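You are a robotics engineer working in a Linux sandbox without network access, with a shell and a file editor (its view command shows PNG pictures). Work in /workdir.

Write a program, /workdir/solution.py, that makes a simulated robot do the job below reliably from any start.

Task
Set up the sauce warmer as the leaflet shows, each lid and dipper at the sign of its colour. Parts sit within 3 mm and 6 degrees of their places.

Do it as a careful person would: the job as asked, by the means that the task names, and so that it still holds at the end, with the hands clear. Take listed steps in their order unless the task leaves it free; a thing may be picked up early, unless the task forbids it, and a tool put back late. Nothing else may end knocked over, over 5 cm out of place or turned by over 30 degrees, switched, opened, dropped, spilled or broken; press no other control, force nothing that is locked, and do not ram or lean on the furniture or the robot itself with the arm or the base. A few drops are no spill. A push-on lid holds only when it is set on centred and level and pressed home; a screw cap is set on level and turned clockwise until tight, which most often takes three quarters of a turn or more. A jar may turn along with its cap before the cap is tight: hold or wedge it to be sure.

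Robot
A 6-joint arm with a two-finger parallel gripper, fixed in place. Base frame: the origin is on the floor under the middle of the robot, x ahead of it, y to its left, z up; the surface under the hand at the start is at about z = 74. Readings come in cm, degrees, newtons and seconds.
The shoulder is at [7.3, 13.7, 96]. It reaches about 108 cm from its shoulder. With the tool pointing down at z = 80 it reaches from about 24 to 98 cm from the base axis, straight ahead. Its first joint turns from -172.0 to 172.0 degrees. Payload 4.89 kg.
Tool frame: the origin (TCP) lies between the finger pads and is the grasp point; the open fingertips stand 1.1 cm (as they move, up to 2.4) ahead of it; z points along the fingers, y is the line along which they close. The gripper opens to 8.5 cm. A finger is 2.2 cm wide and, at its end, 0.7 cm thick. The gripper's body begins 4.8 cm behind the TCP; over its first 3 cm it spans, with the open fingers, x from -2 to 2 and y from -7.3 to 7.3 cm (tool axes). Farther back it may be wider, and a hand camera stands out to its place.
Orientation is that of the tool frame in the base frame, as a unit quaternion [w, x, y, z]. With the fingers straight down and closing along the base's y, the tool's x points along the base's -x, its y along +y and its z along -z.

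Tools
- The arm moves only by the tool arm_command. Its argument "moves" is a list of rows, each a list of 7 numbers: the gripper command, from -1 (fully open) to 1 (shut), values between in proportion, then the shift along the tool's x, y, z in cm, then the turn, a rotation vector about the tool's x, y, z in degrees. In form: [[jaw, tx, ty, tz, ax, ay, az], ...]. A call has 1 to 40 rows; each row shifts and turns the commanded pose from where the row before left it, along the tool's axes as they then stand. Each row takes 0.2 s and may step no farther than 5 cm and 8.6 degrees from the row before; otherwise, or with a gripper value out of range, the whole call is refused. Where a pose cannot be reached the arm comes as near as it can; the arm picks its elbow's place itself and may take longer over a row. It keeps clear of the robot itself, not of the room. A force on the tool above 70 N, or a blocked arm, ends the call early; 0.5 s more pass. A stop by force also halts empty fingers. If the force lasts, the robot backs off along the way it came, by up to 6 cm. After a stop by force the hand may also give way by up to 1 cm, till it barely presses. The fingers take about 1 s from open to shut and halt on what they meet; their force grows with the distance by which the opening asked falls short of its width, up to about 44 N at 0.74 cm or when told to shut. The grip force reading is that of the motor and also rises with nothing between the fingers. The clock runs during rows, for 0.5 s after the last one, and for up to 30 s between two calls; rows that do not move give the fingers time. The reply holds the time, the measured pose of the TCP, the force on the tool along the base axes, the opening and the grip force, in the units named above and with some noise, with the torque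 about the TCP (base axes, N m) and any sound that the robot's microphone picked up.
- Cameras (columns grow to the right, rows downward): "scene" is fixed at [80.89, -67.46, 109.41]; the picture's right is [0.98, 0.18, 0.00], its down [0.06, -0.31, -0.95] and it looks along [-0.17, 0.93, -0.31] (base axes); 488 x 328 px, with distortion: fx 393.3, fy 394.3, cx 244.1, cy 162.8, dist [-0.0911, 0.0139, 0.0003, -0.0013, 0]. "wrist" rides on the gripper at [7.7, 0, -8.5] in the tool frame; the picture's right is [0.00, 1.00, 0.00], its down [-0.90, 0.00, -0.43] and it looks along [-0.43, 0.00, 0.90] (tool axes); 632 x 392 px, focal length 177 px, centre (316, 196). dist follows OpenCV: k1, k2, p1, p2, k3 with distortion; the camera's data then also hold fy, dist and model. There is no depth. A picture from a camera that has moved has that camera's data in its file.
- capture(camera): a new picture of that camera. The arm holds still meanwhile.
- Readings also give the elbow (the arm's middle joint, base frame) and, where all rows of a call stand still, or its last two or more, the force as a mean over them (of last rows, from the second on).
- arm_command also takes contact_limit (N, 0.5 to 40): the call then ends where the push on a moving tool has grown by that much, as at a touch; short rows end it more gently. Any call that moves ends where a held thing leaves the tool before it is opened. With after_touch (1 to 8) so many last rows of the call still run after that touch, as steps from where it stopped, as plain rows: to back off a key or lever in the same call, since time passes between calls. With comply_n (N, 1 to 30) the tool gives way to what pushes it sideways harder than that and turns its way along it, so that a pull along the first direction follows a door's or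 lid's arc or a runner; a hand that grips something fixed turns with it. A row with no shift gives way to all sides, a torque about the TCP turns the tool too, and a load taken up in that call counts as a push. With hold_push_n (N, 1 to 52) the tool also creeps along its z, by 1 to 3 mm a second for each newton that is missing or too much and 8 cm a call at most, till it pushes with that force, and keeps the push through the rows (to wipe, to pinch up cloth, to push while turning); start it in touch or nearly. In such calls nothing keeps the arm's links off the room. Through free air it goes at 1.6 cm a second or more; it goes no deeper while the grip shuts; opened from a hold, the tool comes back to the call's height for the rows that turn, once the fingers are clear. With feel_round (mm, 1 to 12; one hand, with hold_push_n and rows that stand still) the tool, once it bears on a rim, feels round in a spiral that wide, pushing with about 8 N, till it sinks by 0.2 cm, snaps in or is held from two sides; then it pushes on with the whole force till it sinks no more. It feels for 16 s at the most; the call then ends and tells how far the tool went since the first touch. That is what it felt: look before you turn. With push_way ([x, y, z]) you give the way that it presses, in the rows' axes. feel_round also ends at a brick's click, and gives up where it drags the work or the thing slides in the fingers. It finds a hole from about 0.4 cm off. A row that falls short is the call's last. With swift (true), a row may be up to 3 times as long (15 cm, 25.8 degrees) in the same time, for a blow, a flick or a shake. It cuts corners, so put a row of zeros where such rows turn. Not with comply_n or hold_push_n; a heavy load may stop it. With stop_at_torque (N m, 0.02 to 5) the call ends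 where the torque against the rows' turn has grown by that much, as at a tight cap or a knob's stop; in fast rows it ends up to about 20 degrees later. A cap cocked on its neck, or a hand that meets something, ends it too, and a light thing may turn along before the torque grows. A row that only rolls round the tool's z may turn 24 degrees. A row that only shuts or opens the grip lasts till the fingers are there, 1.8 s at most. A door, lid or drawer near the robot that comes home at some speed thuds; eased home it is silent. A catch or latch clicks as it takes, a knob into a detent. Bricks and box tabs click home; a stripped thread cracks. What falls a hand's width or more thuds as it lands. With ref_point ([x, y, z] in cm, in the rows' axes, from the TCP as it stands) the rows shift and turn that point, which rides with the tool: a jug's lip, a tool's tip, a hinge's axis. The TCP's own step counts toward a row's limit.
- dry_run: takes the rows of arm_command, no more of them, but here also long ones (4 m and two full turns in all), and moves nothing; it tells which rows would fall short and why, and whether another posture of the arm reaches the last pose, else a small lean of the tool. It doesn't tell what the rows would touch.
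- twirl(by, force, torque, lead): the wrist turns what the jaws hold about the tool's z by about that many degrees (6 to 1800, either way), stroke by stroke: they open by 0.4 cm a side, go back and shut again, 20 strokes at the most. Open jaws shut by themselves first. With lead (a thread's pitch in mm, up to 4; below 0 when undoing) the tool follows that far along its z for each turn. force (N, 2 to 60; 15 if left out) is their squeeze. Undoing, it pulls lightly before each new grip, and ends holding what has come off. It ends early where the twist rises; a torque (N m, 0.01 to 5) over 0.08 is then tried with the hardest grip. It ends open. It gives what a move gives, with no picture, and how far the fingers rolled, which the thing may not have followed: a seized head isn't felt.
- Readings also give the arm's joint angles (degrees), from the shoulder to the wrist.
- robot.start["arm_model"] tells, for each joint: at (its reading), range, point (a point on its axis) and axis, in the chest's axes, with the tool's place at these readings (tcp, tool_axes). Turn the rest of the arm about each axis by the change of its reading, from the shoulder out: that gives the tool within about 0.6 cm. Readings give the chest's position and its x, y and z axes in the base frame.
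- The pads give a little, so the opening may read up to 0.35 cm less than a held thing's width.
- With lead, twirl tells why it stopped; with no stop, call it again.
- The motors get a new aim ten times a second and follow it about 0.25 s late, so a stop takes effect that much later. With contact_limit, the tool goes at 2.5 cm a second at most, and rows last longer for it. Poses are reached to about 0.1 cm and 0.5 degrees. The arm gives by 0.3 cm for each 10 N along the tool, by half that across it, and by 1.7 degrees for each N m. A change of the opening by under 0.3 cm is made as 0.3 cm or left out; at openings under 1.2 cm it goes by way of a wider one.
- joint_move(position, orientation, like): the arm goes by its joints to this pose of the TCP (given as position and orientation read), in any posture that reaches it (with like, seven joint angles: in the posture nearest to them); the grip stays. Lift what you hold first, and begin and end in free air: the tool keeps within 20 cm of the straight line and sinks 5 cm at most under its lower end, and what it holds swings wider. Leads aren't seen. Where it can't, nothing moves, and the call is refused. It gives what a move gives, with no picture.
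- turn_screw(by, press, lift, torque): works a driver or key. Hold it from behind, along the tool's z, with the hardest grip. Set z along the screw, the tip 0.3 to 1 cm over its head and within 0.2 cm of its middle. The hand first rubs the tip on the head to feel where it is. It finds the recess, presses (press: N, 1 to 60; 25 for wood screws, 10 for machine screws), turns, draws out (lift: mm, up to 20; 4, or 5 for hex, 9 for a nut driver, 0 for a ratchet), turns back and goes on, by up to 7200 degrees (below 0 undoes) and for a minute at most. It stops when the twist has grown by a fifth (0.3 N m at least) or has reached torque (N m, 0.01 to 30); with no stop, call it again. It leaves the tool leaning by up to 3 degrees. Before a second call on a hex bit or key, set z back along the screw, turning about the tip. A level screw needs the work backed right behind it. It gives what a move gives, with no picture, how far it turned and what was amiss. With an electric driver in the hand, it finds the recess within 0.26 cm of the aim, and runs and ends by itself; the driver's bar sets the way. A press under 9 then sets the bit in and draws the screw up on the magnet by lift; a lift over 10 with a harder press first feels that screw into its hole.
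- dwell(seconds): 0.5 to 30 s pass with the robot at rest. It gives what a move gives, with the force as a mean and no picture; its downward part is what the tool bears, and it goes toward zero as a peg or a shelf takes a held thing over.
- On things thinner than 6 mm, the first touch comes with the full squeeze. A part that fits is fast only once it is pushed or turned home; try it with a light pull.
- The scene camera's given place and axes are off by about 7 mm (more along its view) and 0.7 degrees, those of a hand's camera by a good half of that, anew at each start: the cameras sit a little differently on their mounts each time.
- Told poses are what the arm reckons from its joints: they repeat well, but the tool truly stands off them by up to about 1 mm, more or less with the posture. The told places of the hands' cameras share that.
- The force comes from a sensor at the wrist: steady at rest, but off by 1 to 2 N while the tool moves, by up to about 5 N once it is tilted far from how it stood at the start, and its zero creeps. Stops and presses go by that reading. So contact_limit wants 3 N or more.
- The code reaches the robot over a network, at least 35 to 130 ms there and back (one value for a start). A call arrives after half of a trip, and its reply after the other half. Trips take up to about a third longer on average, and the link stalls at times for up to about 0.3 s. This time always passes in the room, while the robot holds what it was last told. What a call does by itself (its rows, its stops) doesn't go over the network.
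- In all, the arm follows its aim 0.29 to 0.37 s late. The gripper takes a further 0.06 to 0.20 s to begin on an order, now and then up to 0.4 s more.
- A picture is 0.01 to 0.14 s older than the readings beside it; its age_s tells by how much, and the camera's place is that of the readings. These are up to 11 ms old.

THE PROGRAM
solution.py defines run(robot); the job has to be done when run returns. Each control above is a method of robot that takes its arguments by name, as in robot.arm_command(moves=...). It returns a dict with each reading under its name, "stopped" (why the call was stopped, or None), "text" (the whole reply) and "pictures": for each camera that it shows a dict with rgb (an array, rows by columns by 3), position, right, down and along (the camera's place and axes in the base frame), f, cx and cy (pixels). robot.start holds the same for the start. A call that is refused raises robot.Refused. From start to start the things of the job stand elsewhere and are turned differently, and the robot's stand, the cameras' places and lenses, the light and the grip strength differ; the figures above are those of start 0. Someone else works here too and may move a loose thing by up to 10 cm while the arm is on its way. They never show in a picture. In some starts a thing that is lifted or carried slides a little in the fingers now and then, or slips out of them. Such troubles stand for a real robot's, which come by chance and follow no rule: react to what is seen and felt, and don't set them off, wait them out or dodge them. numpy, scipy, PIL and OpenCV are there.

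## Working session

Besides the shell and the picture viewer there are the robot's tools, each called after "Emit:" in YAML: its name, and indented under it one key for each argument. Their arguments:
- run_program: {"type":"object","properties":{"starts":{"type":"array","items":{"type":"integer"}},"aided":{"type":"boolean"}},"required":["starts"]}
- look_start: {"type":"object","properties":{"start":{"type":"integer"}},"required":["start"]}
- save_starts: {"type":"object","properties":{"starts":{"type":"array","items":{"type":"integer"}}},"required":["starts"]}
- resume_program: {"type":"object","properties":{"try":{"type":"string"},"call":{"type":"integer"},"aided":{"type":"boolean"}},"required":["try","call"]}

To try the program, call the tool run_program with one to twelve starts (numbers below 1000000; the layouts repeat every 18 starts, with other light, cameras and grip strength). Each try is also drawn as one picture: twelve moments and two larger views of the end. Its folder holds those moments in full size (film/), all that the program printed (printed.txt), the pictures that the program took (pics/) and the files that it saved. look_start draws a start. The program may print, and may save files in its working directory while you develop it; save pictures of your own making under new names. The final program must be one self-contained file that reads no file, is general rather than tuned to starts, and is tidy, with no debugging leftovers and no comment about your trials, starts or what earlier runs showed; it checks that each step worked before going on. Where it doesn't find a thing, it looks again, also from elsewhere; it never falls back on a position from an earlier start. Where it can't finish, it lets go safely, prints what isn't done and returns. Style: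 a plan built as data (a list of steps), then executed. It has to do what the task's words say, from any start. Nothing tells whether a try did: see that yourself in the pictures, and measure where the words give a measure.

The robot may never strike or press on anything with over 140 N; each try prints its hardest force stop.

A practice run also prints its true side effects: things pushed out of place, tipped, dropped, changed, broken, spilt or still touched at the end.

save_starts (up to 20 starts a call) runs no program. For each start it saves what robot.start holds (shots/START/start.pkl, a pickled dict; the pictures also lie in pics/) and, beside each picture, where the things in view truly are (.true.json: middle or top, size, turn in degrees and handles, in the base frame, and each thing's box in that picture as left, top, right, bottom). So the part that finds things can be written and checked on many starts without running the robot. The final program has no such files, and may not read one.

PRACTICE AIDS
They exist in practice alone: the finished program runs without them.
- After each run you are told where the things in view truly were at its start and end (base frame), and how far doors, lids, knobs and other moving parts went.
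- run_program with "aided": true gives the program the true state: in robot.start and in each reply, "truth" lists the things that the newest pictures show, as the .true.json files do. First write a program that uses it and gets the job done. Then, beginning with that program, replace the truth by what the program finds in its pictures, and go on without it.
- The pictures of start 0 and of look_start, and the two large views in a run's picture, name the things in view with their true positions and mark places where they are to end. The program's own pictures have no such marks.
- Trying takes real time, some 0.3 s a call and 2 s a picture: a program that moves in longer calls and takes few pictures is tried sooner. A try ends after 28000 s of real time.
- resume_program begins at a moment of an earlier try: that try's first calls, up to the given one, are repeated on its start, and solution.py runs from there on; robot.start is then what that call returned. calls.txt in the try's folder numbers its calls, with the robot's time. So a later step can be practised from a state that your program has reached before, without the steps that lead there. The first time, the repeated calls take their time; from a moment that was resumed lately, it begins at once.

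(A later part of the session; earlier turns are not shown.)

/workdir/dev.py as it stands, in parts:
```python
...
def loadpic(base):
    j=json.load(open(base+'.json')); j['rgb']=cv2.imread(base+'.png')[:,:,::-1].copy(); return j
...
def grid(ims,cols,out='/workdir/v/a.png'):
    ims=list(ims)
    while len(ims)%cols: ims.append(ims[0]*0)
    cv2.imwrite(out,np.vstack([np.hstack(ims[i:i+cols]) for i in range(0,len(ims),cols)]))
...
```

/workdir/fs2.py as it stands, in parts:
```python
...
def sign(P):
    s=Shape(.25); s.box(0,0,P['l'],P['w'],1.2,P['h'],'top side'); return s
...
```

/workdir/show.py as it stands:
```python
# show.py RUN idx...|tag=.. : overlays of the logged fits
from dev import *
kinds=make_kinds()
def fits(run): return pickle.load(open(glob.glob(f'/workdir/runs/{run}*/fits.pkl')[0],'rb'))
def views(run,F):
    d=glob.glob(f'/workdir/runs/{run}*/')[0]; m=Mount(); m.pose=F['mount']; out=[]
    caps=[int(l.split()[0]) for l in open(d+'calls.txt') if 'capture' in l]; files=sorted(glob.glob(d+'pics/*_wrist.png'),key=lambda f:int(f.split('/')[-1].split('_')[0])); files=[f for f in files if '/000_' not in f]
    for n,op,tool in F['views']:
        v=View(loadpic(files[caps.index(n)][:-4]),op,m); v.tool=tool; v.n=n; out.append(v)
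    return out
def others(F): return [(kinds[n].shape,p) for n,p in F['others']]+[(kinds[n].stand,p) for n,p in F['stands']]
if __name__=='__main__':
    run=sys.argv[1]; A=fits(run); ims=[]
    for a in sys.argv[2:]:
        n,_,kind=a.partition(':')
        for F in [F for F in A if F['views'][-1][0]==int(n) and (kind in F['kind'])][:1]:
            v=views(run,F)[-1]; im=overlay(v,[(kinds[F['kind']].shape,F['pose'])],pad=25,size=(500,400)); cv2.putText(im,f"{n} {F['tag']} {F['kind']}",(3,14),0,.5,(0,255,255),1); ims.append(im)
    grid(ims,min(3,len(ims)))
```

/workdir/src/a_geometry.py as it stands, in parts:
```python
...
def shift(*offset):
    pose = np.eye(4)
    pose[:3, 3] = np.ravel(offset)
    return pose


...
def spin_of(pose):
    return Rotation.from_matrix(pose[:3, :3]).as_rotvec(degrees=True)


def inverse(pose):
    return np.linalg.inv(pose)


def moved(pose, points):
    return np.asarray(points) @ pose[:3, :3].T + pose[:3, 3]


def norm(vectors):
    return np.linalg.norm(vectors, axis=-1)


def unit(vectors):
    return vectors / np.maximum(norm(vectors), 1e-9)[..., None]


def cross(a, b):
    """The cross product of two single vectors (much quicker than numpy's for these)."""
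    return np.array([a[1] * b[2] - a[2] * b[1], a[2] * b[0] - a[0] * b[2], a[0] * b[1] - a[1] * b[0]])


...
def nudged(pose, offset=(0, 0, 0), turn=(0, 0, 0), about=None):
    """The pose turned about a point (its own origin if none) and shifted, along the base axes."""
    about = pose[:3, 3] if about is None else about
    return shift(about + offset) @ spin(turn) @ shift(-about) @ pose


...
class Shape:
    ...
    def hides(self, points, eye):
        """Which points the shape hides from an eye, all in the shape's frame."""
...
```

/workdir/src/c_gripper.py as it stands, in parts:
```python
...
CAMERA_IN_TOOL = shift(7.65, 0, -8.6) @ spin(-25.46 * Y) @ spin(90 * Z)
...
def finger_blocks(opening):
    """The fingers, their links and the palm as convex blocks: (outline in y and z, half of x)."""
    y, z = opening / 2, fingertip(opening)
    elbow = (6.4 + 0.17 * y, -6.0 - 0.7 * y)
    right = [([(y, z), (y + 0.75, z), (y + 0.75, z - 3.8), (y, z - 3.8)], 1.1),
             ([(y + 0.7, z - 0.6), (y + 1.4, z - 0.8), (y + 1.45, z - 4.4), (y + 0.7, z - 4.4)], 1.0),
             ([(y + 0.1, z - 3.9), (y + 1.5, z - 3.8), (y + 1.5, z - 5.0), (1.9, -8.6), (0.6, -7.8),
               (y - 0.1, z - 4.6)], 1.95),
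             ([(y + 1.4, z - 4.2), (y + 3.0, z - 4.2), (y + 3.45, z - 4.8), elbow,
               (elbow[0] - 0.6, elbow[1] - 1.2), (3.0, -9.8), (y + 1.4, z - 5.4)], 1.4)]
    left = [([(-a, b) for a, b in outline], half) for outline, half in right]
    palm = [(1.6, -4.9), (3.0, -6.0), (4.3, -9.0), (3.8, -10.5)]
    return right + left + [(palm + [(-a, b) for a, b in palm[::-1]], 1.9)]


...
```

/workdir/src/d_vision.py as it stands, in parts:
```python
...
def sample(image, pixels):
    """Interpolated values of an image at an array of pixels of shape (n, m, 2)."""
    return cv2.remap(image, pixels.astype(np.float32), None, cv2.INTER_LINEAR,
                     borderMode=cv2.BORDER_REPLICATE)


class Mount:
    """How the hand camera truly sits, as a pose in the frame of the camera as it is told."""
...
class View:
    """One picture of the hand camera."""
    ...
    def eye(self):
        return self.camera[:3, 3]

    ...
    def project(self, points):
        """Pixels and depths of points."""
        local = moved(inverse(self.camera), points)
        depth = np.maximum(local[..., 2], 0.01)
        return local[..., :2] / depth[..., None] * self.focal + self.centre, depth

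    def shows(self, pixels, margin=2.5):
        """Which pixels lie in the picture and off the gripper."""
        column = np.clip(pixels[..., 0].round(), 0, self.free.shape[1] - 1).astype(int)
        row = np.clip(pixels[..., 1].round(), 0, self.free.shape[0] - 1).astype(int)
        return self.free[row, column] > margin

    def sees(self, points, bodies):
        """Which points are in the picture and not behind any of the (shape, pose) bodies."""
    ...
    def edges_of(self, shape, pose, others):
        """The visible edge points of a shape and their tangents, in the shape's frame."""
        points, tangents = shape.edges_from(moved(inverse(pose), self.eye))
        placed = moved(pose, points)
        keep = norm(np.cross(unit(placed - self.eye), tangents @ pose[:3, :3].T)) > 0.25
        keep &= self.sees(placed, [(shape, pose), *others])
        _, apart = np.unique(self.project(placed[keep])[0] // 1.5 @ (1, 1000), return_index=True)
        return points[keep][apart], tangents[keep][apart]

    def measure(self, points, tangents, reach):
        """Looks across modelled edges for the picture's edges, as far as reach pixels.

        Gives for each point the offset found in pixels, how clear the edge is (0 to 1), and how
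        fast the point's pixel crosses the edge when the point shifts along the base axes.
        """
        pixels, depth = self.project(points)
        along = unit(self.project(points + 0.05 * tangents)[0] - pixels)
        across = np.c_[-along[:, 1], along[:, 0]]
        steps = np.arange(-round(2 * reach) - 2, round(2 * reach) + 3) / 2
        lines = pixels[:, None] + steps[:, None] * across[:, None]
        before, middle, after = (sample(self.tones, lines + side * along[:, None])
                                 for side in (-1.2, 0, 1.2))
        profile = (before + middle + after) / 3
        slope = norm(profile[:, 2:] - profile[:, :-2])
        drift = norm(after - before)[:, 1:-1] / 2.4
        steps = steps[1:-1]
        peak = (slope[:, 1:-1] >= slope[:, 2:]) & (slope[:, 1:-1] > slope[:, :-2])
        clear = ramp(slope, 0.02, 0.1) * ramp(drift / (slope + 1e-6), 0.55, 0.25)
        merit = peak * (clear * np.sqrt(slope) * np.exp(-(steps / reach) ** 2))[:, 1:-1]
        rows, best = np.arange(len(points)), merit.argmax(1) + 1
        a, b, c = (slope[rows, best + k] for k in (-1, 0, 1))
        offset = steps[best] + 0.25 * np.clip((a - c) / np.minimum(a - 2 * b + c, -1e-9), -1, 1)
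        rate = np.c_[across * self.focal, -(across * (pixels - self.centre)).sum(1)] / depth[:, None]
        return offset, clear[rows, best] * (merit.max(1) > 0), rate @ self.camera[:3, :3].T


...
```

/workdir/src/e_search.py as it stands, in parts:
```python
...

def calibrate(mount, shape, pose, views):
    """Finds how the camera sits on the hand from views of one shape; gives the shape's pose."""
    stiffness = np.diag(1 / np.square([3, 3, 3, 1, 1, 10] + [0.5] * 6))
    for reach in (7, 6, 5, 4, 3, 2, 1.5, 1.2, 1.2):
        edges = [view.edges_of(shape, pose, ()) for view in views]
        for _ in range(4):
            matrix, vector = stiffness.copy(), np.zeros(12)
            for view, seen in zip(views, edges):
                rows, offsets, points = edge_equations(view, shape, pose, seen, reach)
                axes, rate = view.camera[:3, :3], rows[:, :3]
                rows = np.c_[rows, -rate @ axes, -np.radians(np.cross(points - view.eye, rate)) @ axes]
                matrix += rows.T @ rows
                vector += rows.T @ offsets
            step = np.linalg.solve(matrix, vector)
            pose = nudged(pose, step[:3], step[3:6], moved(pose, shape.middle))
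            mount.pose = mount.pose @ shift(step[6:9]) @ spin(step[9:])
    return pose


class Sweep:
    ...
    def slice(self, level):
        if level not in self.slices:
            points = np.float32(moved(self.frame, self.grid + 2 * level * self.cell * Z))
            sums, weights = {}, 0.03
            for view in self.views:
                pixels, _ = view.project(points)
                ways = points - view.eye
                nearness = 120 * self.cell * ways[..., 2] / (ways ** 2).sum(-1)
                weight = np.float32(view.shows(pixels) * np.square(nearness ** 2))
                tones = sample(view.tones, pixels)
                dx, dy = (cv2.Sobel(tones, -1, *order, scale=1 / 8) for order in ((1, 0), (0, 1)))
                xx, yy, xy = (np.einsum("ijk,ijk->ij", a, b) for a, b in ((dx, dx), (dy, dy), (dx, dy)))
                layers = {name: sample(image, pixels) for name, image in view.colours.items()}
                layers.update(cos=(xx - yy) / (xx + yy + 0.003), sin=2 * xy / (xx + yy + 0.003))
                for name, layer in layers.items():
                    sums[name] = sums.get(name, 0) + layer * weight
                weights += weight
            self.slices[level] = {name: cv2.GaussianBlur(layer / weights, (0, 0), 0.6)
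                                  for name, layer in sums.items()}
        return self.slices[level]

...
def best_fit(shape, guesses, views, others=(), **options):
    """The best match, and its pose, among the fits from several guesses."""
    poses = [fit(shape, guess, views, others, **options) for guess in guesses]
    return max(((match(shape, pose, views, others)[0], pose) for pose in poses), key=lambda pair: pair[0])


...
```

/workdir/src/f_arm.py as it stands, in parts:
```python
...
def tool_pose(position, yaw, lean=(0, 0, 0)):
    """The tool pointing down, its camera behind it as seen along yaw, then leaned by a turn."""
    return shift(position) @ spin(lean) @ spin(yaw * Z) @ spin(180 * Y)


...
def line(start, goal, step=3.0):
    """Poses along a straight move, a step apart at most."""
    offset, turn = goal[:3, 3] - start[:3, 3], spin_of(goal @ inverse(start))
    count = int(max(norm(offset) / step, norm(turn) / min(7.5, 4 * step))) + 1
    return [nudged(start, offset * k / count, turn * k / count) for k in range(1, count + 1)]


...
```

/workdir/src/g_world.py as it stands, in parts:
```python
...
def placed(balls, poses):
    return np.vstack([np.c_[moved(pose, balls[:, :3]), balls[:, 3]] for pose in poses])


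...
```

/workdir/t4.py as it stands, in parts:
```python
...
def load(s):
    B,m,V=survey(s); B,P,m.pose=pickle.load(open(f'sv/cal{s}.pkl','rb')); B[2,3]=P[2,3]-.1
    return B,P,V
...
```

```bash
cd /workdir && cat > t9.py <<'E'
from show import *
run=sys.argv[1]; A=fits(run); H=[F for F in A if F['tag']=='hold' and F['kind']=='panel'][:10]
v0=views(run,H[0])[0]; hold=inverse(v0.tool)@H[0]['before']
W=1500; img=np.full((len(H)*120,W,3),255,np.uint8)
for i,F in enumerate(H):
    v=views(run,F)[0]; P=v.tool@hold
    e=moved(inverse(P),v.eye); s=np.sign(e[1])
    C=moved(P,[(0,s*4.47,0),(0,s*4.47,7.98),(0,s*1.98,7.98),(0,s*1.8,9.15),(0,-s*4.47,7.98)]); uv=v.project(C)[0]
    rows=np.arange(130,300,.25); u=np.interp(rows,uv[:,1],uv[:,0])
    prof=np.mean([sample(v.tones,np.dstack([u+d,rows]))[0] for d in (-1.2,0,1.2)],0); sl=norm(prof[4:]-prof[:-4])
    strip=sample(v.rgb,np.dstack(np.broadcast_arrays(np.interp(np.linspace(130,300,W),uv[:,1],uv[:,0])[None]+np.linspace(-8,8,50)[:,None],np.linspace(130,300,W)[None])))
    img[i*120:i*120+50]=255*(strip[:,:,::-1]/255.)**.7
    X_=lambda r:int((r-130)/170*W)
    for r in uv[:,1]: cv2.line(img,(X_(r),i*120+45),(X_(r),i*120+119),(255,0,255),1)
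    cv2.polylines(img,[np.int32([(X_(r),i*120+118-min(66,x*200)) for r,x in zip(rows[2:-2],sl)])],False,(0,0,0)); cv2.putText(img,str(v.n),(3,i*120+70),0,.5,(0,0,255),1)
cv2.imwrite('v/a.png',img)
E
python3 t9.py 015_start4
```

```text
(no output)
```

View /workdir/v/a.png

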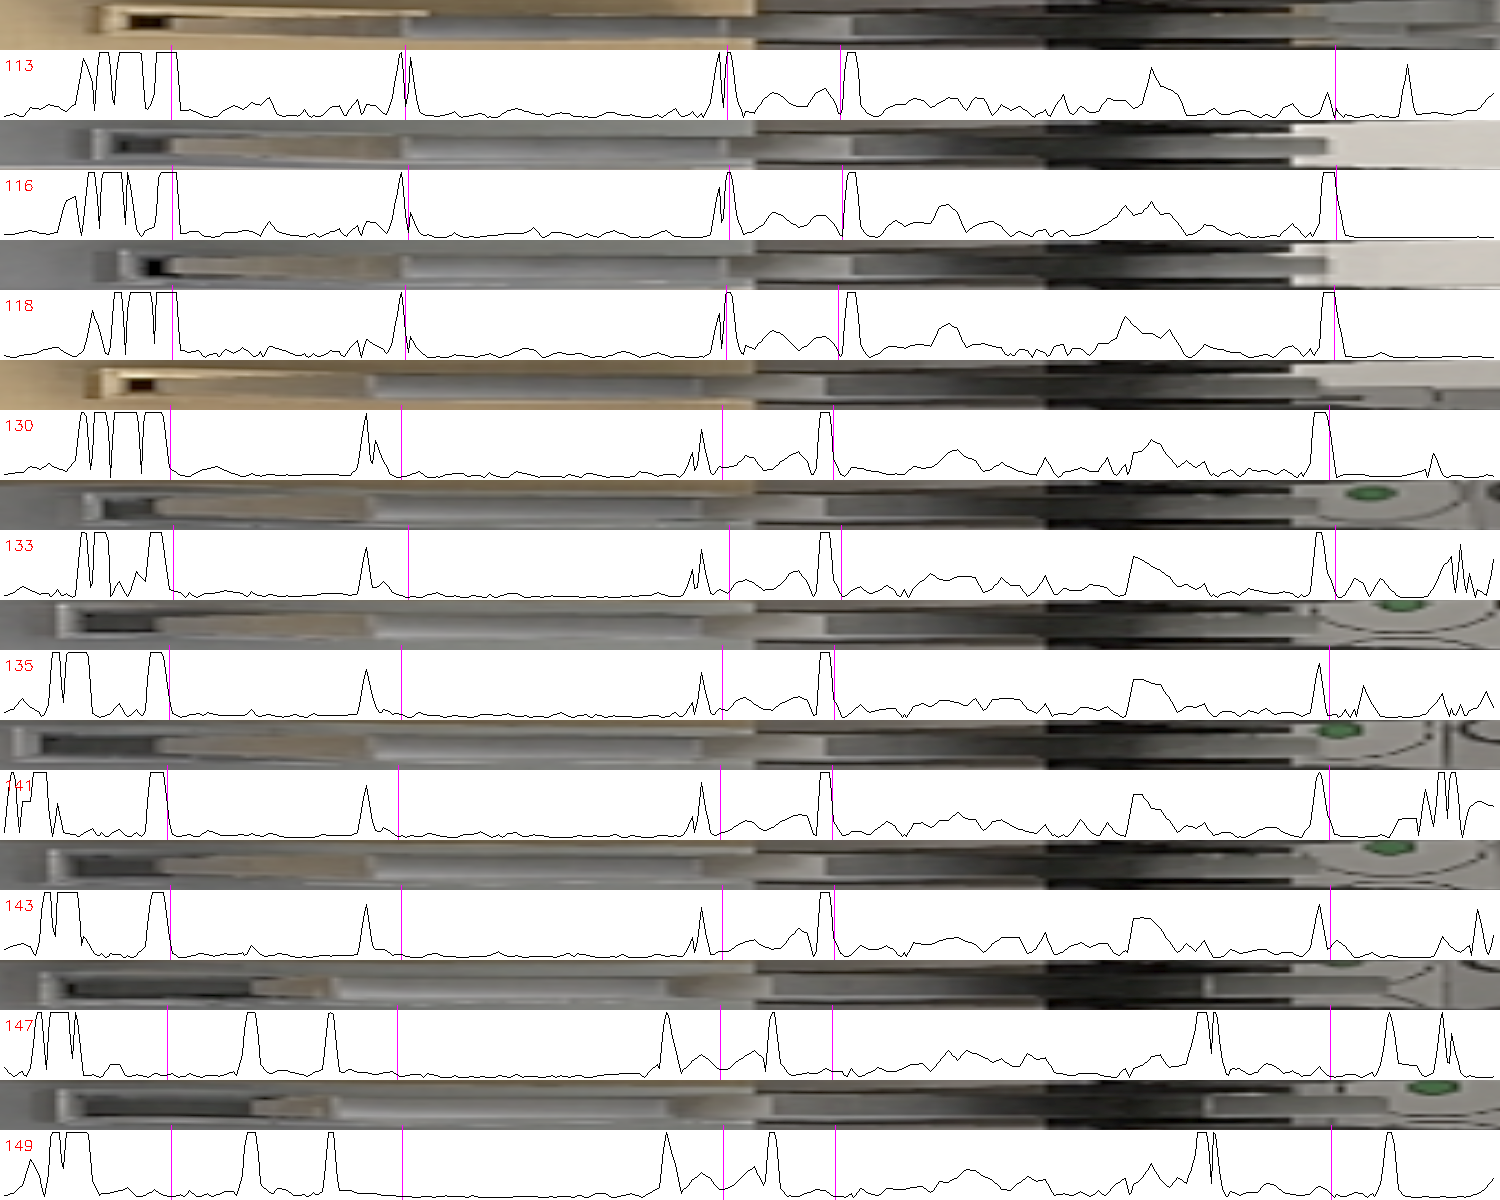

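```bash
cd /workdir && python3 - <<'E'
def sub(f,a,b,n=1):
    s=open(f).read(); assert a in s,(f,a); open(f,'w').write(s.replace(a,b,n))
sub('src/e_search.py','''def calibrate(''','''def slide(shape, pose, view, tool):
    """Of all poses that a slide between the finger pads can give, the one with the strongest edges."""
    points, tangents = view.edges_of(shape, pose, ())
    some = slice(None, None, len(points) // 60 + 1)
    points, tangents = moved(pose, points[some]), tangents[some] @ pose[:3, :3].T
    along = unit(view.project(points + 0.05 * tangents)[0] - view.project(points)[0])
    across = 0.5 * np.c_[-along[:, 1], along[:, 0]]
    offsets = np.mgrid[-1.2:1.21:0.06, 0:1, -1.2:1.51:0.1].reshape(3, -1).T @ tool[:3, :3].T
    best = (-np.inf, pose)
    for turn in np.arange(-24, 24.1, 0.75) if len(points) else ():
        turned = nudged(np.eye(4), turn=turn * tool[:3, 1], about=tool[:3, 3])
        pixels, _ = view.project(moved(turned, points) + offsets[:, None])
        slope = norm(sample(view.tones, pixels + across) - sample(view.tones, pixels - across))
        merit = np.where(view.shows(pixels), np.tanh(slope / 0.15), 0.3).mean(1)
        merit -= 0.05 * np.hypot(norm(offsets) / 0.5, turn / 7) ** 0.7
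        if merit.max() > best[0]:
            best = merit.max(), shift(offsets[merit.argmax()]) @ turned @ pose
    return best[1]


def calibrate(''')
E
cat > t10.py <<'E'
from show import *
for run in sys.argv[2:]:
  A=fits(run); last=None
  for F in A:
    if F['tag']!='hold':
        if F['kind']!='base' and F['kind']==(last and last[0]) : last=None
        continue
    if sys.argv[1] not in F['kind']: continue
    v=views(run,F)[0]; k=kinds[F['kind']]; sh=k.in_hand or k.shape
    tool=v.told@inverse(inverse(tool_pose((55.36,8.71,103.28),0))@View(loadpic(glob.glob(f'runs/{run}*/pics/000_wrist.json')[0][:-5]),8.5,Mount()).told) if 0 else v.tool
    if last is None: last=(F['kind'],inverse(tool)@F['before']); print()
    P=tool@last[1]; R=tool[:3,:3]; t=time.time()
    S=slide(sh,P,v,tool); m,Q=best_fit(sh,[S],[v],others(F),reaches=(1.8,1.2,1.2),give=(0.1, 0.03, 0.07, 0.5, 2, 0.5),axes=R)
    print(run,v.n,F['kind'],f'{m:.2f} foot',(Q-P)[:3,3]@R,(spin_of(Q@inverse(P))@R)[1].round(1),'slide',(S-P)[:3,3]@R,(spin_of(S@inverse(P))@R)[1].round(1),f'{time.time()-t:.1f}s')
E
python3 t10.py panel 012 014 015_start2 015_start4 | cut -c1-120;python3 t10.py candle 015_start4 | cut -c1-120
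```

```text
012 281 panel 0.36 foot [ 0.44  0.   -0.3 ] 2.1 slide [ 0.35  0.   -0.3 ] 1.5 0.1s
012 288 panel 0.28 foot [ 0.   0.  -0.4] -0.7 slide [ 0.  -0.  -0.4] -0.7 0.1s
012 293 panel 0.36 foot [ 0.89  0.   -0.33] 4.6 slide [ 0.88  0.   -0.33] 4.5 0.1s
012 298 panel 0.28 foot [-0.03  0.   -0.  ] -0.3 slide [0. 0. 0.] -0.0 0.1s
012 303 panel 0.18 foot [-2.75 -0.   -0.68] -18.8 slide [-2.75 -0.   -0.67] -18.8 0.1s
012 310 panel 0.26 foot [ 2.58  0.   -0.21] 15.2 slide [ 2.55 -0.   -0.2 ] 15.0 0.1s
012 315 panel 0.20 foot [-2.87 -0.   -0.38] -18.7 slide [-2.87 -0.   -0.37] -18.8 0.1s
012 320 panel 0.31 foot [-0.05  0.   -0.1 ] -0.6 slide [-0.06  0.   -0.1 ] -0.8 0.1s
012 325 panel 0.27 foot [-0.08  0.    0.1 ] -0.2 slide [-0.06 -0.    0.1 ] -0.0 0.1s

014 126 panel 0.34 foot [ 0.52  0.   -0.22] 2.6 slide [ 0.59 -0.   -0.21] 3.0 0.1s
014 129 panel 0.31 foot [-0.02  0.   -0.  ] -0.1 slide [0. 0. 0.] -0.0 0.1s
014 131 panel 0.32 foot [ 0.32  0.   -0.31] 1.3 slide [ 0.35 -0.   -0.3 ] 1.5 0.1s

014 144 panel 0.33 foot [ 0.82  0.   -0.42] 3.8 slide [ 0.82  0.   -0.42] 3.8 0.1s
014 147 panel 0.21 foot [ 1.07 -0.    1.3 ] -0.9 slide [1.08 0.   1.3 ] -0.8 0.1s
014 149 panel 0.35 foot [ 0.44  0.   -0.32] 1.7 slide [ 0.53  0.   -0.31] 2.2 0.1s

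015_start2 114 panel 0.33 foot [ 0.5   0.   -0.22] 2.5 slide [ 0.59  0.   -0.21] 3.0 0.1s
015_start2 117 panel 0.36 foot [ 0.54  0.   -0.22] 2.7 slide [ 0.59 -0.   -0.21] 3.0 0.1s
015_start2 119 panel 0.36 foot [ 0.02  0.   -0.31] -0.6 slide [ 0.12 -0.   -0.3 ] -0.0 0.1s

015_start2 132 panel 0.38 foot [ 0.82  0.   -0.32] 3.7 slide [ 0.82  0.   -0.32] 3.8 0.1s
015_start2 135 panel 0.37 foot [ 0.6   0.   -0.31] 2.7 slide [ 0.53  0.   -0.31] 2.2 0.1s
015_start2 137 panel 0.39 foot [ 1.01  0.   -0.42] 4.5 slide [ 1.   -0.   -0.43] 4.5 0.1s
015_start2 140 panel 0.32 foot [ 0.08  0.   -0.4 ] -0.6 slide [ 0.06  0.   -0.4 ] -0.8 0.1s

015_start4 113 panel 0.27 foot [0.46 0.   0.77] 4.1 slide [ 0.52 -0.    0.77] 4.5 0.1s
015_start4 116 panel 0.30 foot [0.66 0.   0.67] 5.0 slide [0.7  0.   0.66] 5.3 0.1s
015_start4 118 panel 0.26 foot [0.54 0.   0.77] 4.6 slide [ 0.52 -0.    0.77] 4.5 0.1s

015_start4 130 panel 0.27 foot [0.1 0.  0.6] 0.2 slide [0.18 0.   0.6 ] 0.8 0.1s
015_start4 133 panel 0.44 foot [ 0.28  0.   -0.4 ] -0.9 slide [ 0.3  0.  -0.4] -0.7 0.1s
015_start4 135 panel 0.39 foot [ 0.18  0.   -0.2 ] -0.7 slide [ 0.18 -0.   -0.2 ] -0.8 0.2s
015_start4 141 panel 0.32 foot [-0.04  0.    0.9 ] 0.2 slide [-0.06  0.    0.9 ] 0.0 0.1s
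015_start4 143 panel 0.31 foot [1.18 0.   0.43] 6.5 slide [ 1.23 -0.    0.44] 6.8 0.1s
015_start4 147 panel 0.47 foot [-1.03  0.   -0.13] -9.6 slide [-1.03  0.   -0.13] -9.7 0.1s
015_start4 149 panel 0.45 foot [-0.98  0.   -0.22] -9.7 slide [-0.97  0.   -0.23] -9.8 0.1s
015_start4 155 panel 0.46 foot [-1.77 -0.   -0.34] -15.7 slide [-1.77  0.   -0.34] -15.8 0.2s
015_start4 157 panel 0.39 foot [-1.76 -0.   -0.44] -15.7 slide [-1.77 -0.   -0.44] -15.7 0.2s
015_start4 163 panel 0.33 foot [-1.62 -0.   -0.6 ] -15.4 slide [-1.59  0.   -0.6 ] -15.0 0.1s
015_start4 166 panel 0.41 foot [-1.64 -0.   -0.63] -15.7 slide [-1.65  0.   -0.64] -15.8 0.1s

015_start4 59 candle 0.87 foot [-0.09  0.01 -0.05] -1.1 slide [-0.05  0.   -0.1 ] -0.7 0.6s
015_start4 62 candle 0.75 foot [-0.13  0.   -0.02] -1.4 slide [-0.11  0.   -0.  ] -0.7 0.6s
015_start4 64 candle 0.86 foot [-0.09  0.01 -0.02] -1.0 slide [-0.06  0.    0.  ] 0.0 0.7s

015_start4 77 candle 0.72 foot [ 0.02  0.02 -0.1 ] -2.9 slide [ 0.04  0.   -0.1 ] -2.2 0.7s
015_start4 80 candle 0.60 foot [ 0.02  0.01 -0.13] -3.2 slide [-0.   0.  -0.1] -3.0 0.7s
015_start4 82 candle 0.70 foot [ 0.1   0.03 -0.27] -2.1 slide [ 0.15  0.   -0.3 ] -1.5 0.7s

015_start4 96 candle 0.68 foot [0.04 0.03 0.  ] -1.2 slide [ 0.03 -0.   -0.  ] -1.5 0.7s
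015_start4 99 candle 0.60 foot [ 0.08  0.01 -0.07] -0.6 slide [ 0.07  0.   -0.1 ] -0.7 0.7s
015_start4 101 candle 0.69 foot [ 0.04  0.01 -0.06] -0.8 slide [ 0.03  0.   -0.1 ] -1.5 0.7s
```

```bash
cd /workdir && cat > t11.py <<'E'
from show import *
for run,n in (('014',129),('015_start4',116)):
    F=[F for F in fits(run) if F['tag']=='hold' and F['views'][0][0]==n][0]; v=views(run,F)[0]; sh=kinds['panel'].in_hand; P=F['before'] if n==116 else F['pose']
    print(v.edges_of(sh,P,())[0][:,1:].tolist())
    uv=v.project(moved(P,sh.points[1::3]))[0]; print(np.c_[sh.points[1::3,1:],uv,[v.free[int(b+.5),int(a+.5)] for a,b in uv],sh.hides(sh.points[1::3],moved(inverse(P),v.eye))])
im=v.rgb[190:310,280:352,::-1].copy(); im=cv2.resize((255*(im/255.)**.6).astype(np.uint8),None,fx=7,fy=7,interpolation=cv2.INTER_CUBIC)
m=cv2.resize((v.free[190:310,280:352]==0).astype(np.uint8),None,fx=7,fy=7,interpolation=cv2.INTER_NEAREST); c,_=cv2.findContours(m,cv2.RETR_LIST,cv2.CHAIN_APPROX_NONE); cv2.drawContours(im,c,-1,(255,0,255)); cv2.imwrite('v/a.png',im)
E
python3 t11.py
```

```text
[[4.47, 0.0], [4.47, 0.0], [4.47, 7.98], [4.47, 7.98], [4.47, 7.98]]
[[  4.47   0.   314.76 148.14  64.03   0.  ]
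 [  4.47   7.98 314.5  173.54  38.05   0.  ]
 [  1.98   7.98 314.58 211.45   2.24   0.  ]
 [  1.8    9.15 314.52 224.47   2.     0.  ]
 [ -1.8    9.15 314.62 270.07   1.     0.  ]
 [ -1.98   7.98 314.67 258.87   1.     1.  ]
 [ -4.47   7.98 314.72 282.81   1.     0.  ]
 [ -4.47   0.   314.85 224.54   2.     1.  ]]
[[-4.47, 0.0], [-4.47, 0.0], [-4.47, 7.98], [-4.47, 7.98], [-4.47, 7.98], [1.8, 9.15]]
[[  4.47   0.   313.48 224.28   3.     1.  ]
 [  4.47   7.98 312.3  281.42   2.     0.  ]
 [  1.98   7.98 312.29 258.3    3.     1.  ]
 [  1.8    9.15 311.98 269.2    2.83   0.  ]
 [ -1.8    9.15 311.92 225.44   2.     0.  ]
 [ -1.98   7.98 312.27 212.63   2.     0.  ]
 [ -4.47   7.98 312.26 176.27  36.06   0.  ]
 [ -4.47   0.   313.71 149.6   62.03   0.  ]]
```

View /workdir/v/a.png

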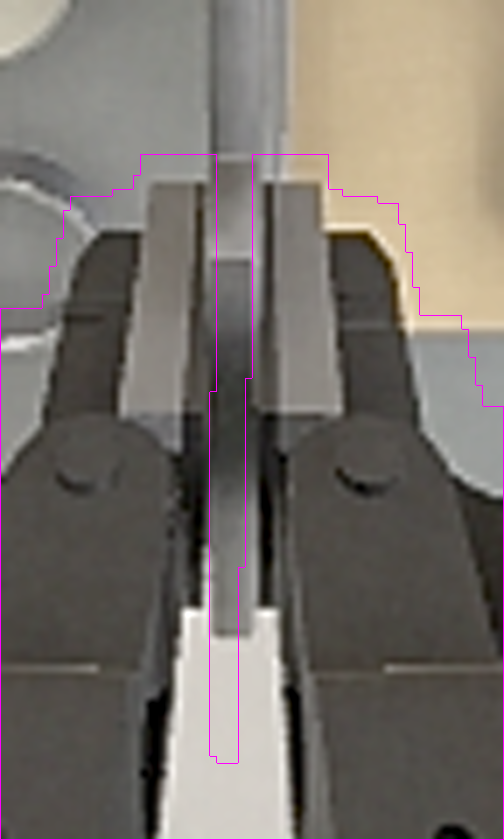

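```bash
cd /workdir && cat > t11.py <<'E'
from dev import *
ims=[]
for s in range(18):
    st=pickle.load(open(f'shots/{s}/start.pkl','rb')); w,x,y,z=st['orientation']; T=shift(st['position']); T[:3,:3]=Rotation.from_quat([x,y,z,w]).as_matrix()
    p=st['pictures']['wrist']; m=Mount(); m.pose=pickle.load(open(f'sv/cal{s}.pkl','rb'))[2]; v=View(p,8.5,m); C=inverse(T)@v.told
    print(s,st['orientation'],C[:3,3],spin_of(inverse(CAMERA_IN_TOOL)@C),p['f'],p['cx'],p['cy'],p['rgb'].shape[:2],'mount',m.pose[:3,3],spin_of(m.pose))
    if s in (0,1,2,4):
        im=cv2.resize((255*(v.rgb[205:305,205:275,::-1]/255.)**.5).astype(np.uint8),None,fx=5.5,fy=5.5,interpolation=cv2.INTER_CUBIC)
        mk=cv2.resize((v.free[205:305,205:275]==0).astype(np.uint8),None,fx=5.5,fy=5.5,interpolation=cv2.INTER_NEAREST); c,_=cv2.findContours(mk,cv2.RETR_LIST,cv2.CHAIN_APPROX_NONE); cv2.drawContours(im,c,-1,(255,0,255)); ims.append(im)
grid(ims,4)
E
python3 t11.py
```

```text
0 [0.0, 0.0, 1.0, 0.0] [ 7.66  0.07 -8.62] [-0.1  -0.06  0.11] 176.9 316.0 196.0 (392, 632) mount [ 0.09 -0.33 -0.7 ] [-0.66  0.18 -0.52]
1 [-0.001, -0.001, 1.0, -0.001] [ 7.62  0.01 -8.65] [-0.05  0.01  0.04] 176.9 316.0 196.0 (392, 632) mount [-0.13 -0.05 -0.3 ] [-0.13 -0.19 -0.33]
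2 [0.0, 0.0, 1.0, 0.0] [ 7.64  0.05 -8.61] [-0.07 -0.1   0.09] 176.9 316.0 196.0 (392, 632) mount [ 0.06  0.   -0.04] [ 0.17  0.22 -0.1 ]
3 [-0.001, 0.0, 1.0, 0.001] [ 7.66  0.04 -8.6 ] [ 0.   -0.11 -0.06] 176.9 316.0 196.0 (392, 632) mount [-0.26  0.02  0.4 ] [-0.31 -0.25  0.18]
4 [0.0, 0.0, 1.0, 0.0] [ 7.67  0.03 -8.57] [ 0.08 -0.07 -0.02] 176.9 316.0 196.0 (392, 632) mount [ 0.14 -0.08 -0.5 ] [-0.18  0.13 -0.48]
5 [0.0, 0.0, 1.0, 0.001] [ 7.63  0.02 -8.67] [ 0.03 -0.04  0.02] 176.9 316.0 196.0 (392, 632) mount [-0.34 -0.09  0.59] [ 0.11 -0.39 -0.03]
6 [0.0, 0.0, 1.0, 0.0] [ 7.68  0.06 -8.61] [ 0.02 -0.07 -0.05] 176.9 316.0 196.0 (392, 632) mount [ 0.39  0.1  -0.3 ] [-0.28  0.    0.08]
7 [0.0, 0.0, 1.0, 0.0] [ 7.66 -0.03 -8.58] [ 0.03 -0.07  0.04] 176.9 316.0 196.0 (392, 632) mount [ 0.02  0.03 -0.07] [ 0.27  0.18 -0.18]
8 [0.0, -0.001, 1.0, 0.0] [ 7.66  0.01 -8.6 ] [-0.05 -0.05  0.01] 176.9 316.0 196.0 (392, 632) mount [ 0.16  0.28 -0.53] [ 0.17 -0.21  0.18]
9 [0.0, 0.0, 1.0, 0.0] [ 7.76  0.06 -8.62] [-0.01 -0.07 -0.04] 176.9 316.0 196.0 (392, 632) mount [-0.12  0.23 -0.07] [ 0.16 -0.11 -0.43]
10 [0.0, 0.0, 1.0, 0.0] [ 7.64 -0.01 -8.62] [-0.03 -0.08  0.01] 176.9 316.0 196.0 (392, 632) mount [0.25 0.1  0.19] [0.04 0.05 0.05]
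11 [0.0, 0.0, 1.0, 0.0] [ 7.64  0.02 -8.64] [-0.07 -0.02  0.06] 176.9 316.0 196.0 (392, 632) mount [ 0.09 -0.04  0.3 ] [ 0.16  0.1  -0.16]
12 [0.0, 0.001, 1.0, -0.001] [ 7.6   0.03 -8.64] [ 0.05  0.14 -0.  ] 176.9 316.0 196.0 (392, 632) mount [-0.23 -0.23 -0.15] [0.11 0.31 0.19]
13 [0.0, 0.0, 1.0, 0.0] [ 7.74  0.02 -8.63] [ 0.11  0.07 -0.04] 176.9 316.0 196.0 (392, 632) mount [ 0.36  0.2  -0.07] [0.11 0.08 0.29]
14 [0.0, 0.0, 1.0, 0.0] [ 7.66 -0.04 -8.58] [ 0.06 -0.02 -0.07] 176.9 316.0 196.0 (392, 632) mount [-0.13  0.11  0.58] [ 0.22 -0.05 -0.38]
15 [0.001, 0.0, 1.0, 0.0] [ 7.65  0.06 -8.59] [-0.04  0.1   0.  ] 176.9 316.0 196.0 (392, 632) mount [-0.17  0.06 -0.53] [ 0.14 -0.29  0.31]
16 [0.0, 0.0, 1.0, 0.001] [ 7.71  0.07 -8.59] [-0.05 -0.12  0.03] 176.9 316.0 196.0 (392, 632) mount [-0.05 -0.37  0.34] [-0.33 -0.01 -0.55]
17 [0.0, 0.001, 1.0, -0.001] [ 7.76  0.04 -8.6 ] [ 0.11 -0.02  0.05] 176.9 316.0 196.0 (392, 632) mount [-0.14  0.58 -0.85] [-0.52 -0.02  0.09]
```

View /workdir/v/a.png

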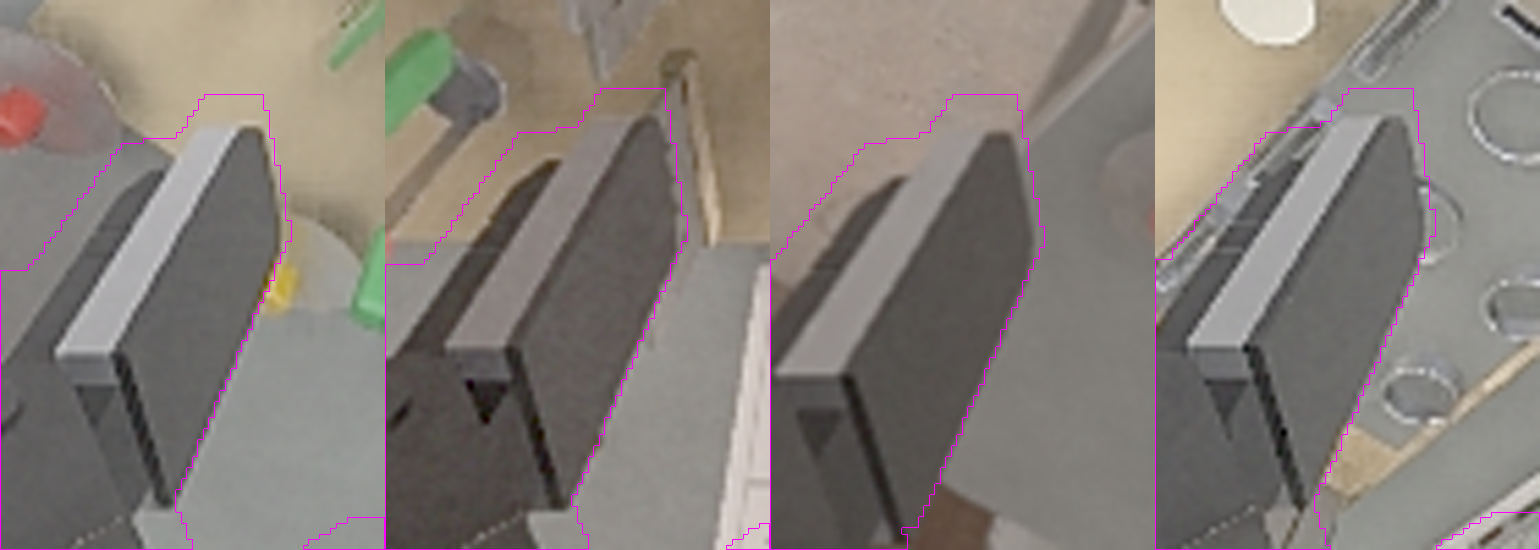

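```bash
cd /workdir && python3 - <<'E'
def sub(f,a,b,n=1):
    s=open(f).read(); assert a in s,(f,a); open(f,'w').write(s.replace(a,b,n))
sub('src/d_vision.py','''    def shows(self, pixels, margin=2.5):
        """Which pixels lie in the picture and off the gripper."""
        column = np.clip(pixels[..., 0].round(), 0, self.free.shape[1] - 1).astype(int)
        row = np.clip(pixels[..., 1].round(), 0, self.free.shape[0] - 1).astype(int)
        return self.free[row, column] > margin
''','''    def directions(self, points, tangents):
        """The pixels of edge points, and the ways along and across their edges in the picture."""
        pixels = self.project(points)[0]
        along = unit(self.project(points + 0.05 * tangents)[0] - pixels)
        return pixels, along, np.c_[-along[:, 1], along[:, 0]]

    def shows(self, pixels, margin=0):
        """Which pixels lie in the picture and off the gripper."""
        column = np.clip(pixels[..., 0].round(), 0, self.free.shape[1] - 1).astype(int)
        row = np.clip(pixels[..., 1].round(), 0, self.free.shape[0] - 1).astype(int)
        return self.free[row, column] > margin
''')
sub('src/d_vision.py','''        placed = moved(pose, points)
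        keep = norm(np.cross(unit(placed - self.eye), tangents @ pose[:3, :3].T)) > 0.25
        keep &= self.sees(placed, [(shape, pose), *others])
        _, apart = np.unique(self.project(placed[keep])[0] // 1.5 @ (1, 1000), return_index=True)
''','''        placed, turned = moved(pose, points), tangents @ pose[:3, :3].T
        pixels, _, across = self.directions(placed, turned)
        keep = norm(np.cross(unit(placed - self.eye), turned)) > 0.25
        keep &= self.shows(pixels + 3 * across) & self.shows(pixels - 3 * across)
        keep[keep] = self.sees(placed[keep], [(shape, pose), *others])
        _, apart = np.unique(pixels[keep] // 1.5 @ (1, 1000), return_index=True)
''')
sub('src/d_vision.py','''        pixels, depth = self.project(points)
        along = unit(self.project(points + 0.05 * tangents)[0] - pixels)
        across = np.c_[-along[:, 1], along[:, 0]]
''','''        (pixels, along, across), depth = self.directions(points, tangents), self.project(points)[1]
''')
sub('src/e_search.py','''    along = unit(view.project(points + 0.05 * tangents)[0] - view.project(points)[0])
    across = 0.5 * np.c_[-along[:, 1], along[:, 0]]
''','''    across = view.directions(points, tangents)[2] / 2
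''')
sub('src/e_search.py','view.shows(pixels) * np.square','view.shows(pixels, 4) * np.square')
sub('src/c_gripper.py','(y - 0.1, z - 4.6)]','(y + 0.1, z - 4.6)]')
E
python3 t10.py panel 012 014 015_start2 015_start4 | cut -c1-120
```

```text
012 281 panel 0.30 foot [ 0.45  0.   -0.31] 2.1 slide [ 0.47  0.   -0.31] 2.3 0.2s
012 288 panel 0.27 foot [-0.05  0.    0.  ] -0.2 slide [0. 0. 0.] 0.0 0.2s
012 293 panel 0.24 foot [-0.03  0.   -0.01] -0.0 slide [0. 0. 0.] 0.0 0.2s
012 298 panel 0.28 foot [-0.07  0.   -0.11] -0.8 slide [-0.06  0.   -0.1 ] -0.8 0.2s
012 303 panel 0.40 foot [ 0.5   0.   -0.34] 2.3 slide [ 0.59 -0.   -0.31] 3.0 0.2s
012 310 panel 0.40 foot [ 0.3   0.   -0.21] 1.6 slide [ 0.29  0.   -0.2 ] 1.5 0.2s
012 315 panel 0.33 foot [-0.18  0.    0.16] -0.4 slide [-0.12  0.    0.2 ] 0.0 0.2s
012 320 panel 0.28 foot [-0.09  0.   -0.01] -0.5 slide [-0.12 -0.   -0.  ] -0.8 0.2s
012 325 panel 0.35 foot [ 0.13  0.   -0.54] 5.5 slide [ 0.1   0.   -0.54] 5.3 0.2s

014 126 panel 0.29 foot [ 0.5   0.   -0.12] 2.8 slide [ 0.53 -0.   -0.11] 3.0 0.2s
014 129 panel 0.34 foot [-0.02  0.    0.01] -0.1 slide [0. 0. 0.] -0.0 0.2s
014 131 panel 0.17 foot [-0.01  0.    0.01] -0.1 slide [-0.12  0.   -0.  ] -0.7 0.2s

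014 144 panel 0.39 foot [ 0.81 -0.   -0.43] 3.6 slide [ 0.82  0.   -0.42] 3.8 0.2s
014 147 panel 0.40 foot [0.09 0.   0.01] 0.6 slide [ 0.12  0.   -0.  ] 0.7 0.2s
014 149 panel 0.36 foot [ 0.44  0.   -0.21] 2.2 slide [ 0.47  0.   -0.21] 2.2 0.2s

015_start2 114 panel 0.35 foot [ 0.47 -0.   -0.22] 2.3 slide [ 0.47 -0.   -0.21] 2.2 0.2s
015_start2 117 panel 0.40 foot [ 0.05 -0.   -0.3 ] -0.3 slide [ 0.12 -0.   -0.3 ] -0.0 0.2s
015_start2 119 panel 0.32 foot [ 0.03  0.   -0.3 ] -0.5 slide [ 0.12 -0.   -0.3 ] -0.0 0.2s

015_start2 132 panel 0.40 foot [ 0.57  0.   -0.3 ] 2.3 slide [ 0.59 -0.   -0.31] 2.3 0.2s
015_start2 135 panel 0.42 foot [ 0.09  0.   -0.43] -0.6 slide [ 0.06  0.   -0.4 ] -0.7 0.2s
015_start2 137 panel 0.46 foot [ 0.99 -0.   -0.44] 4.4 slide [ 1.   -0.   -0.43] 4.5 0.2s
015_start2 140 panel 0.31 foot [ 1.94 -0.    0.59] 14.8 slide [ 1.95 -0.    0.6 ] 15.0 0.2s

015_start4 113 panel 0.38 foot [ 0.49 -0.   -0.22] 2.3 slide [ 0.47  0.   -0.21] 2.3 0.1s
015_start4 116 panel 0.39 foot [ 0.6  -0.   -0.31] 2.6 slide [ 0.65  0.   -0.31] 3.0 0.1s
015_start4 118 panel 0.48 foot [ 0.4   0.   -0.21] 1.9 slide [ 0.47  0.   -0.21] 2.3 0.1s

015_start4 130 panel 0.35 foot [ 0.57  0.   -0.31] 1.4 slide [ 0.59 -0.   -0.3 ] 1.5 0.1s
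015_start4 133 panel 0.43 foot [0.19 0.   0.  ] -0.7 slide [ 0.18  0.   -0.  ] -0.7 0.1s
015_start4 135 panel 0.37 foot [ 0.14  0.   -0.01] -0.5 slide [ 0.12 -0.   -0.  ] -0.8 0.2s
015_start4 141 panel 0.37 foot [0.02 0.   0.08] -0.7 slide [ 0.  -0.   0.1] -0.7 0.1s
015_start4 143 panel 0.45 foot [ 0.15  0.   -0.01] -0.5 slide [0.18 0.   0.  ] -0.0 0.1s
015_start4 147 panel 0.48 foot [-0.98  0.   -0.31] -9.8 slide [-0.97  0.   -0.33] -9.7 0.1s
015_start4 149 panel 0.57 foot [-0.99  0.   -0.24] -9.9 slide [-0.97  0.   -0.23] -9.8 0.1s
015_start4 155 panel 0.40 foot [-1.71 -0.   -0.74] -16.5 slide [-1.7   0.   -0.77] -16.5 0.2s
015_start4 157 panel 0.47 foot [-1.8  -0.   -0.55] -16.4 slide [-1.82 -0.   -0.57] -16.5 0.2s
015_start4 163 panel 0.50 foot [-1.65  0.   -0.75] -15.9 slide [-1.59 -0.   -0.74] -15.8 0.1s
015_start4 166 panel 0.55 foot [-1.57  0.   -0.83] -15.7 slide [-1.59 -0.   -0.84] -15.8 0.1s
```

```bash
cd /workdir && cat > t11.py <<'E'
from show import *
for run,n in (('014',129),('014',126),('015_start4',116),('015_start2',117)):
    A=[F for F in fits(run) if F['tag']=='hold' and F['kind']=='panel']; v0=views(run,A[0])[0]; hold=inverse(v0.tool)@A[0]['before']
    F=[F for F in A if F['views'][0][0]==n][0]; v=views(run,F)[0]; sh=kinds['panel'].in_hand; P=v.tool@hold
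    p,t=v.edges_of(sh,P,()); o,c,_=v.measure(moved(P,p),t@P[:3,:3].T,3)
    print(run,n,[(float(a[1]),float(a[2]),round(float(b),1),round(float(d),1)) for a,b,d in zip(p,o,c)])
    uv=v.project(moved(P,sh.points[1::3]))[0]; print([v.free[int(b+.5),int(a+.5)] for a,b in uv])
E
python3 t11.py
```

```text
014 129 [(4.47, 0.0, 0.3, 1.0), (4.47, 0.0, 0.4, 1.0), (4.47, 7.98, -0.0, 1.0), (4.47, 7.98, 0.2, 1.0), (4.47, 7.98, 0.6, 0.7), (1.98, 7.98, -3.2, 0.0), (1.98, 7.98, -2.8, 0.0), (1.98, 7.98, -3.2, 0.0), (1.8, 9.15, -0.2, 1.0), (1.8, 9.15, 2.4, 1.0), (1.8, 9.15, 2.4, 0.6), (-1.8, 9.15, -0.3, 0.4), (-1.8, 9.15, -2.8, 0.0), (-1.8, 9.15, -0.3, 1.0), (-4.47, 7.98, 0.1, 1.0), (-4.47, 7.98, 0.2, 0.9), (-4.47, 7.98, -3.2, 0.0)]
[np.float32(64.03124), np.float32(39.115215), np.float32(2.236068), np.float32(2.0), np.float32(3.0), np.float32(3.0), np.float32(4.0), np.float32(2.0)]
014 126 [(4.47, 0.0, -3.2, 0.0), (4.47, 0.0, -0.4, 0.0), (4.47, 0.0, -0.4, 1.0), (4.47, 7.98, -0.4, 1.0), (4.47, 7.98, -0.2, 1.0), (4.47, 7.98, -0.1, 1.0), (1.98, 7.98, 0.9, 0.1), (1.98, 7.98, -2.8, 0.0), (1.98, 7.98, -2.8, 0.0), (1.8, 9.15, 1.9, 1.0), (1.8, 9.15, 2.0, 1.0), (1.8, 9.15, 2.0, 0.5), (-1.8, 9.15, -0.8, 0.3), (-1.8, 9.15, -3.2, 0.0), (-1.8, 9.15, -2.8, 0.0), (-4.47, 7.98, -3.2, 0.0), (-4.47, 7.98, -2.8, 0.0), (-4.47, 7.98, -3.2, 0.0)]
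[np.float32(64.070274), np.float32(38.118237), np.float32(3.0), np.float32(3.0), np.float32(4.0), np.float32(4.0), np.float32(5.0), np.float32(3.0)]
015_start4 116 [(-4.47, 0.0, 0.3, 1.0), (-4.47, 0.0, 0.5, 1.0), (-4.47, 7.98, 0.9, 1.0), (-4.47, 7.98, 0.9, 1.0), (-4.47, 7.98, 0.8, 1.0), (-1.98, 7.98, -0.1, 1.0), (-1.98, 7.98, -0.0, 1.0), (-1.98, 7.98, 0.0, 1.0), (-1.8, 9.15, -1.0, 1.0), (-1.8, 9.15, -1.0, 1.0), (1.8, 9.15, -3.2, 0.0), (1.8, 9.15, -2.8, 0.0), (4.47, 7.98, 0.9, 1.0), (4.47, 7.98, 0.9, 1.0), (4.47, 7.98, 0.9, 1.0)]
[np.float32(3.0), np.float32(5.0), np.float32(3.0), np.float32(4.0), np.float32(2.0), np.float32(2.0), np.float32(36.05551), np.float32(62.03225)]
015_start2 117 [(-4.47, 0.0, -0.4, 1.0), (-4.47, 0.0, -0.4, 1.0), (-4.47, 0.0, -0.4, 1.0), (-4.47, 7.98, 0.5, 0.7), (-4.47, 7.98, 0.4, 1.0), (-4.47, 7.98, 0.1, 0.6), (-1.98, 7.98, -3.2, 0.0), (-1.98, 7.98, -0.0, 0.0), (-1.98, 7.98, -3.2, 0.0), (-1.8, 9.15, -1.7, 1.0), (-1.8, 9.15, -1.7, 1.0), (-1.8, 9.15, -1.8, 0.8), (1.8, 9.15, 1.8, 1.0), (1.8, 9.15, -3.2, 0.0), (1.8, 9.15, -2.8, 0.0), (4.47, 7.98, -0.4, 1.0), (4.47, 7.98, -2.6, 1.0), (4.47, 7.98, 0.5, 0.9)]
[np.float32(3.0), np.float32(5.0), np.float32(3.6055512), np.float32(4.0), np.float32(3.0), np.float32(3.0), np.float32(38.118237), np.float32(64.070274)]
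```

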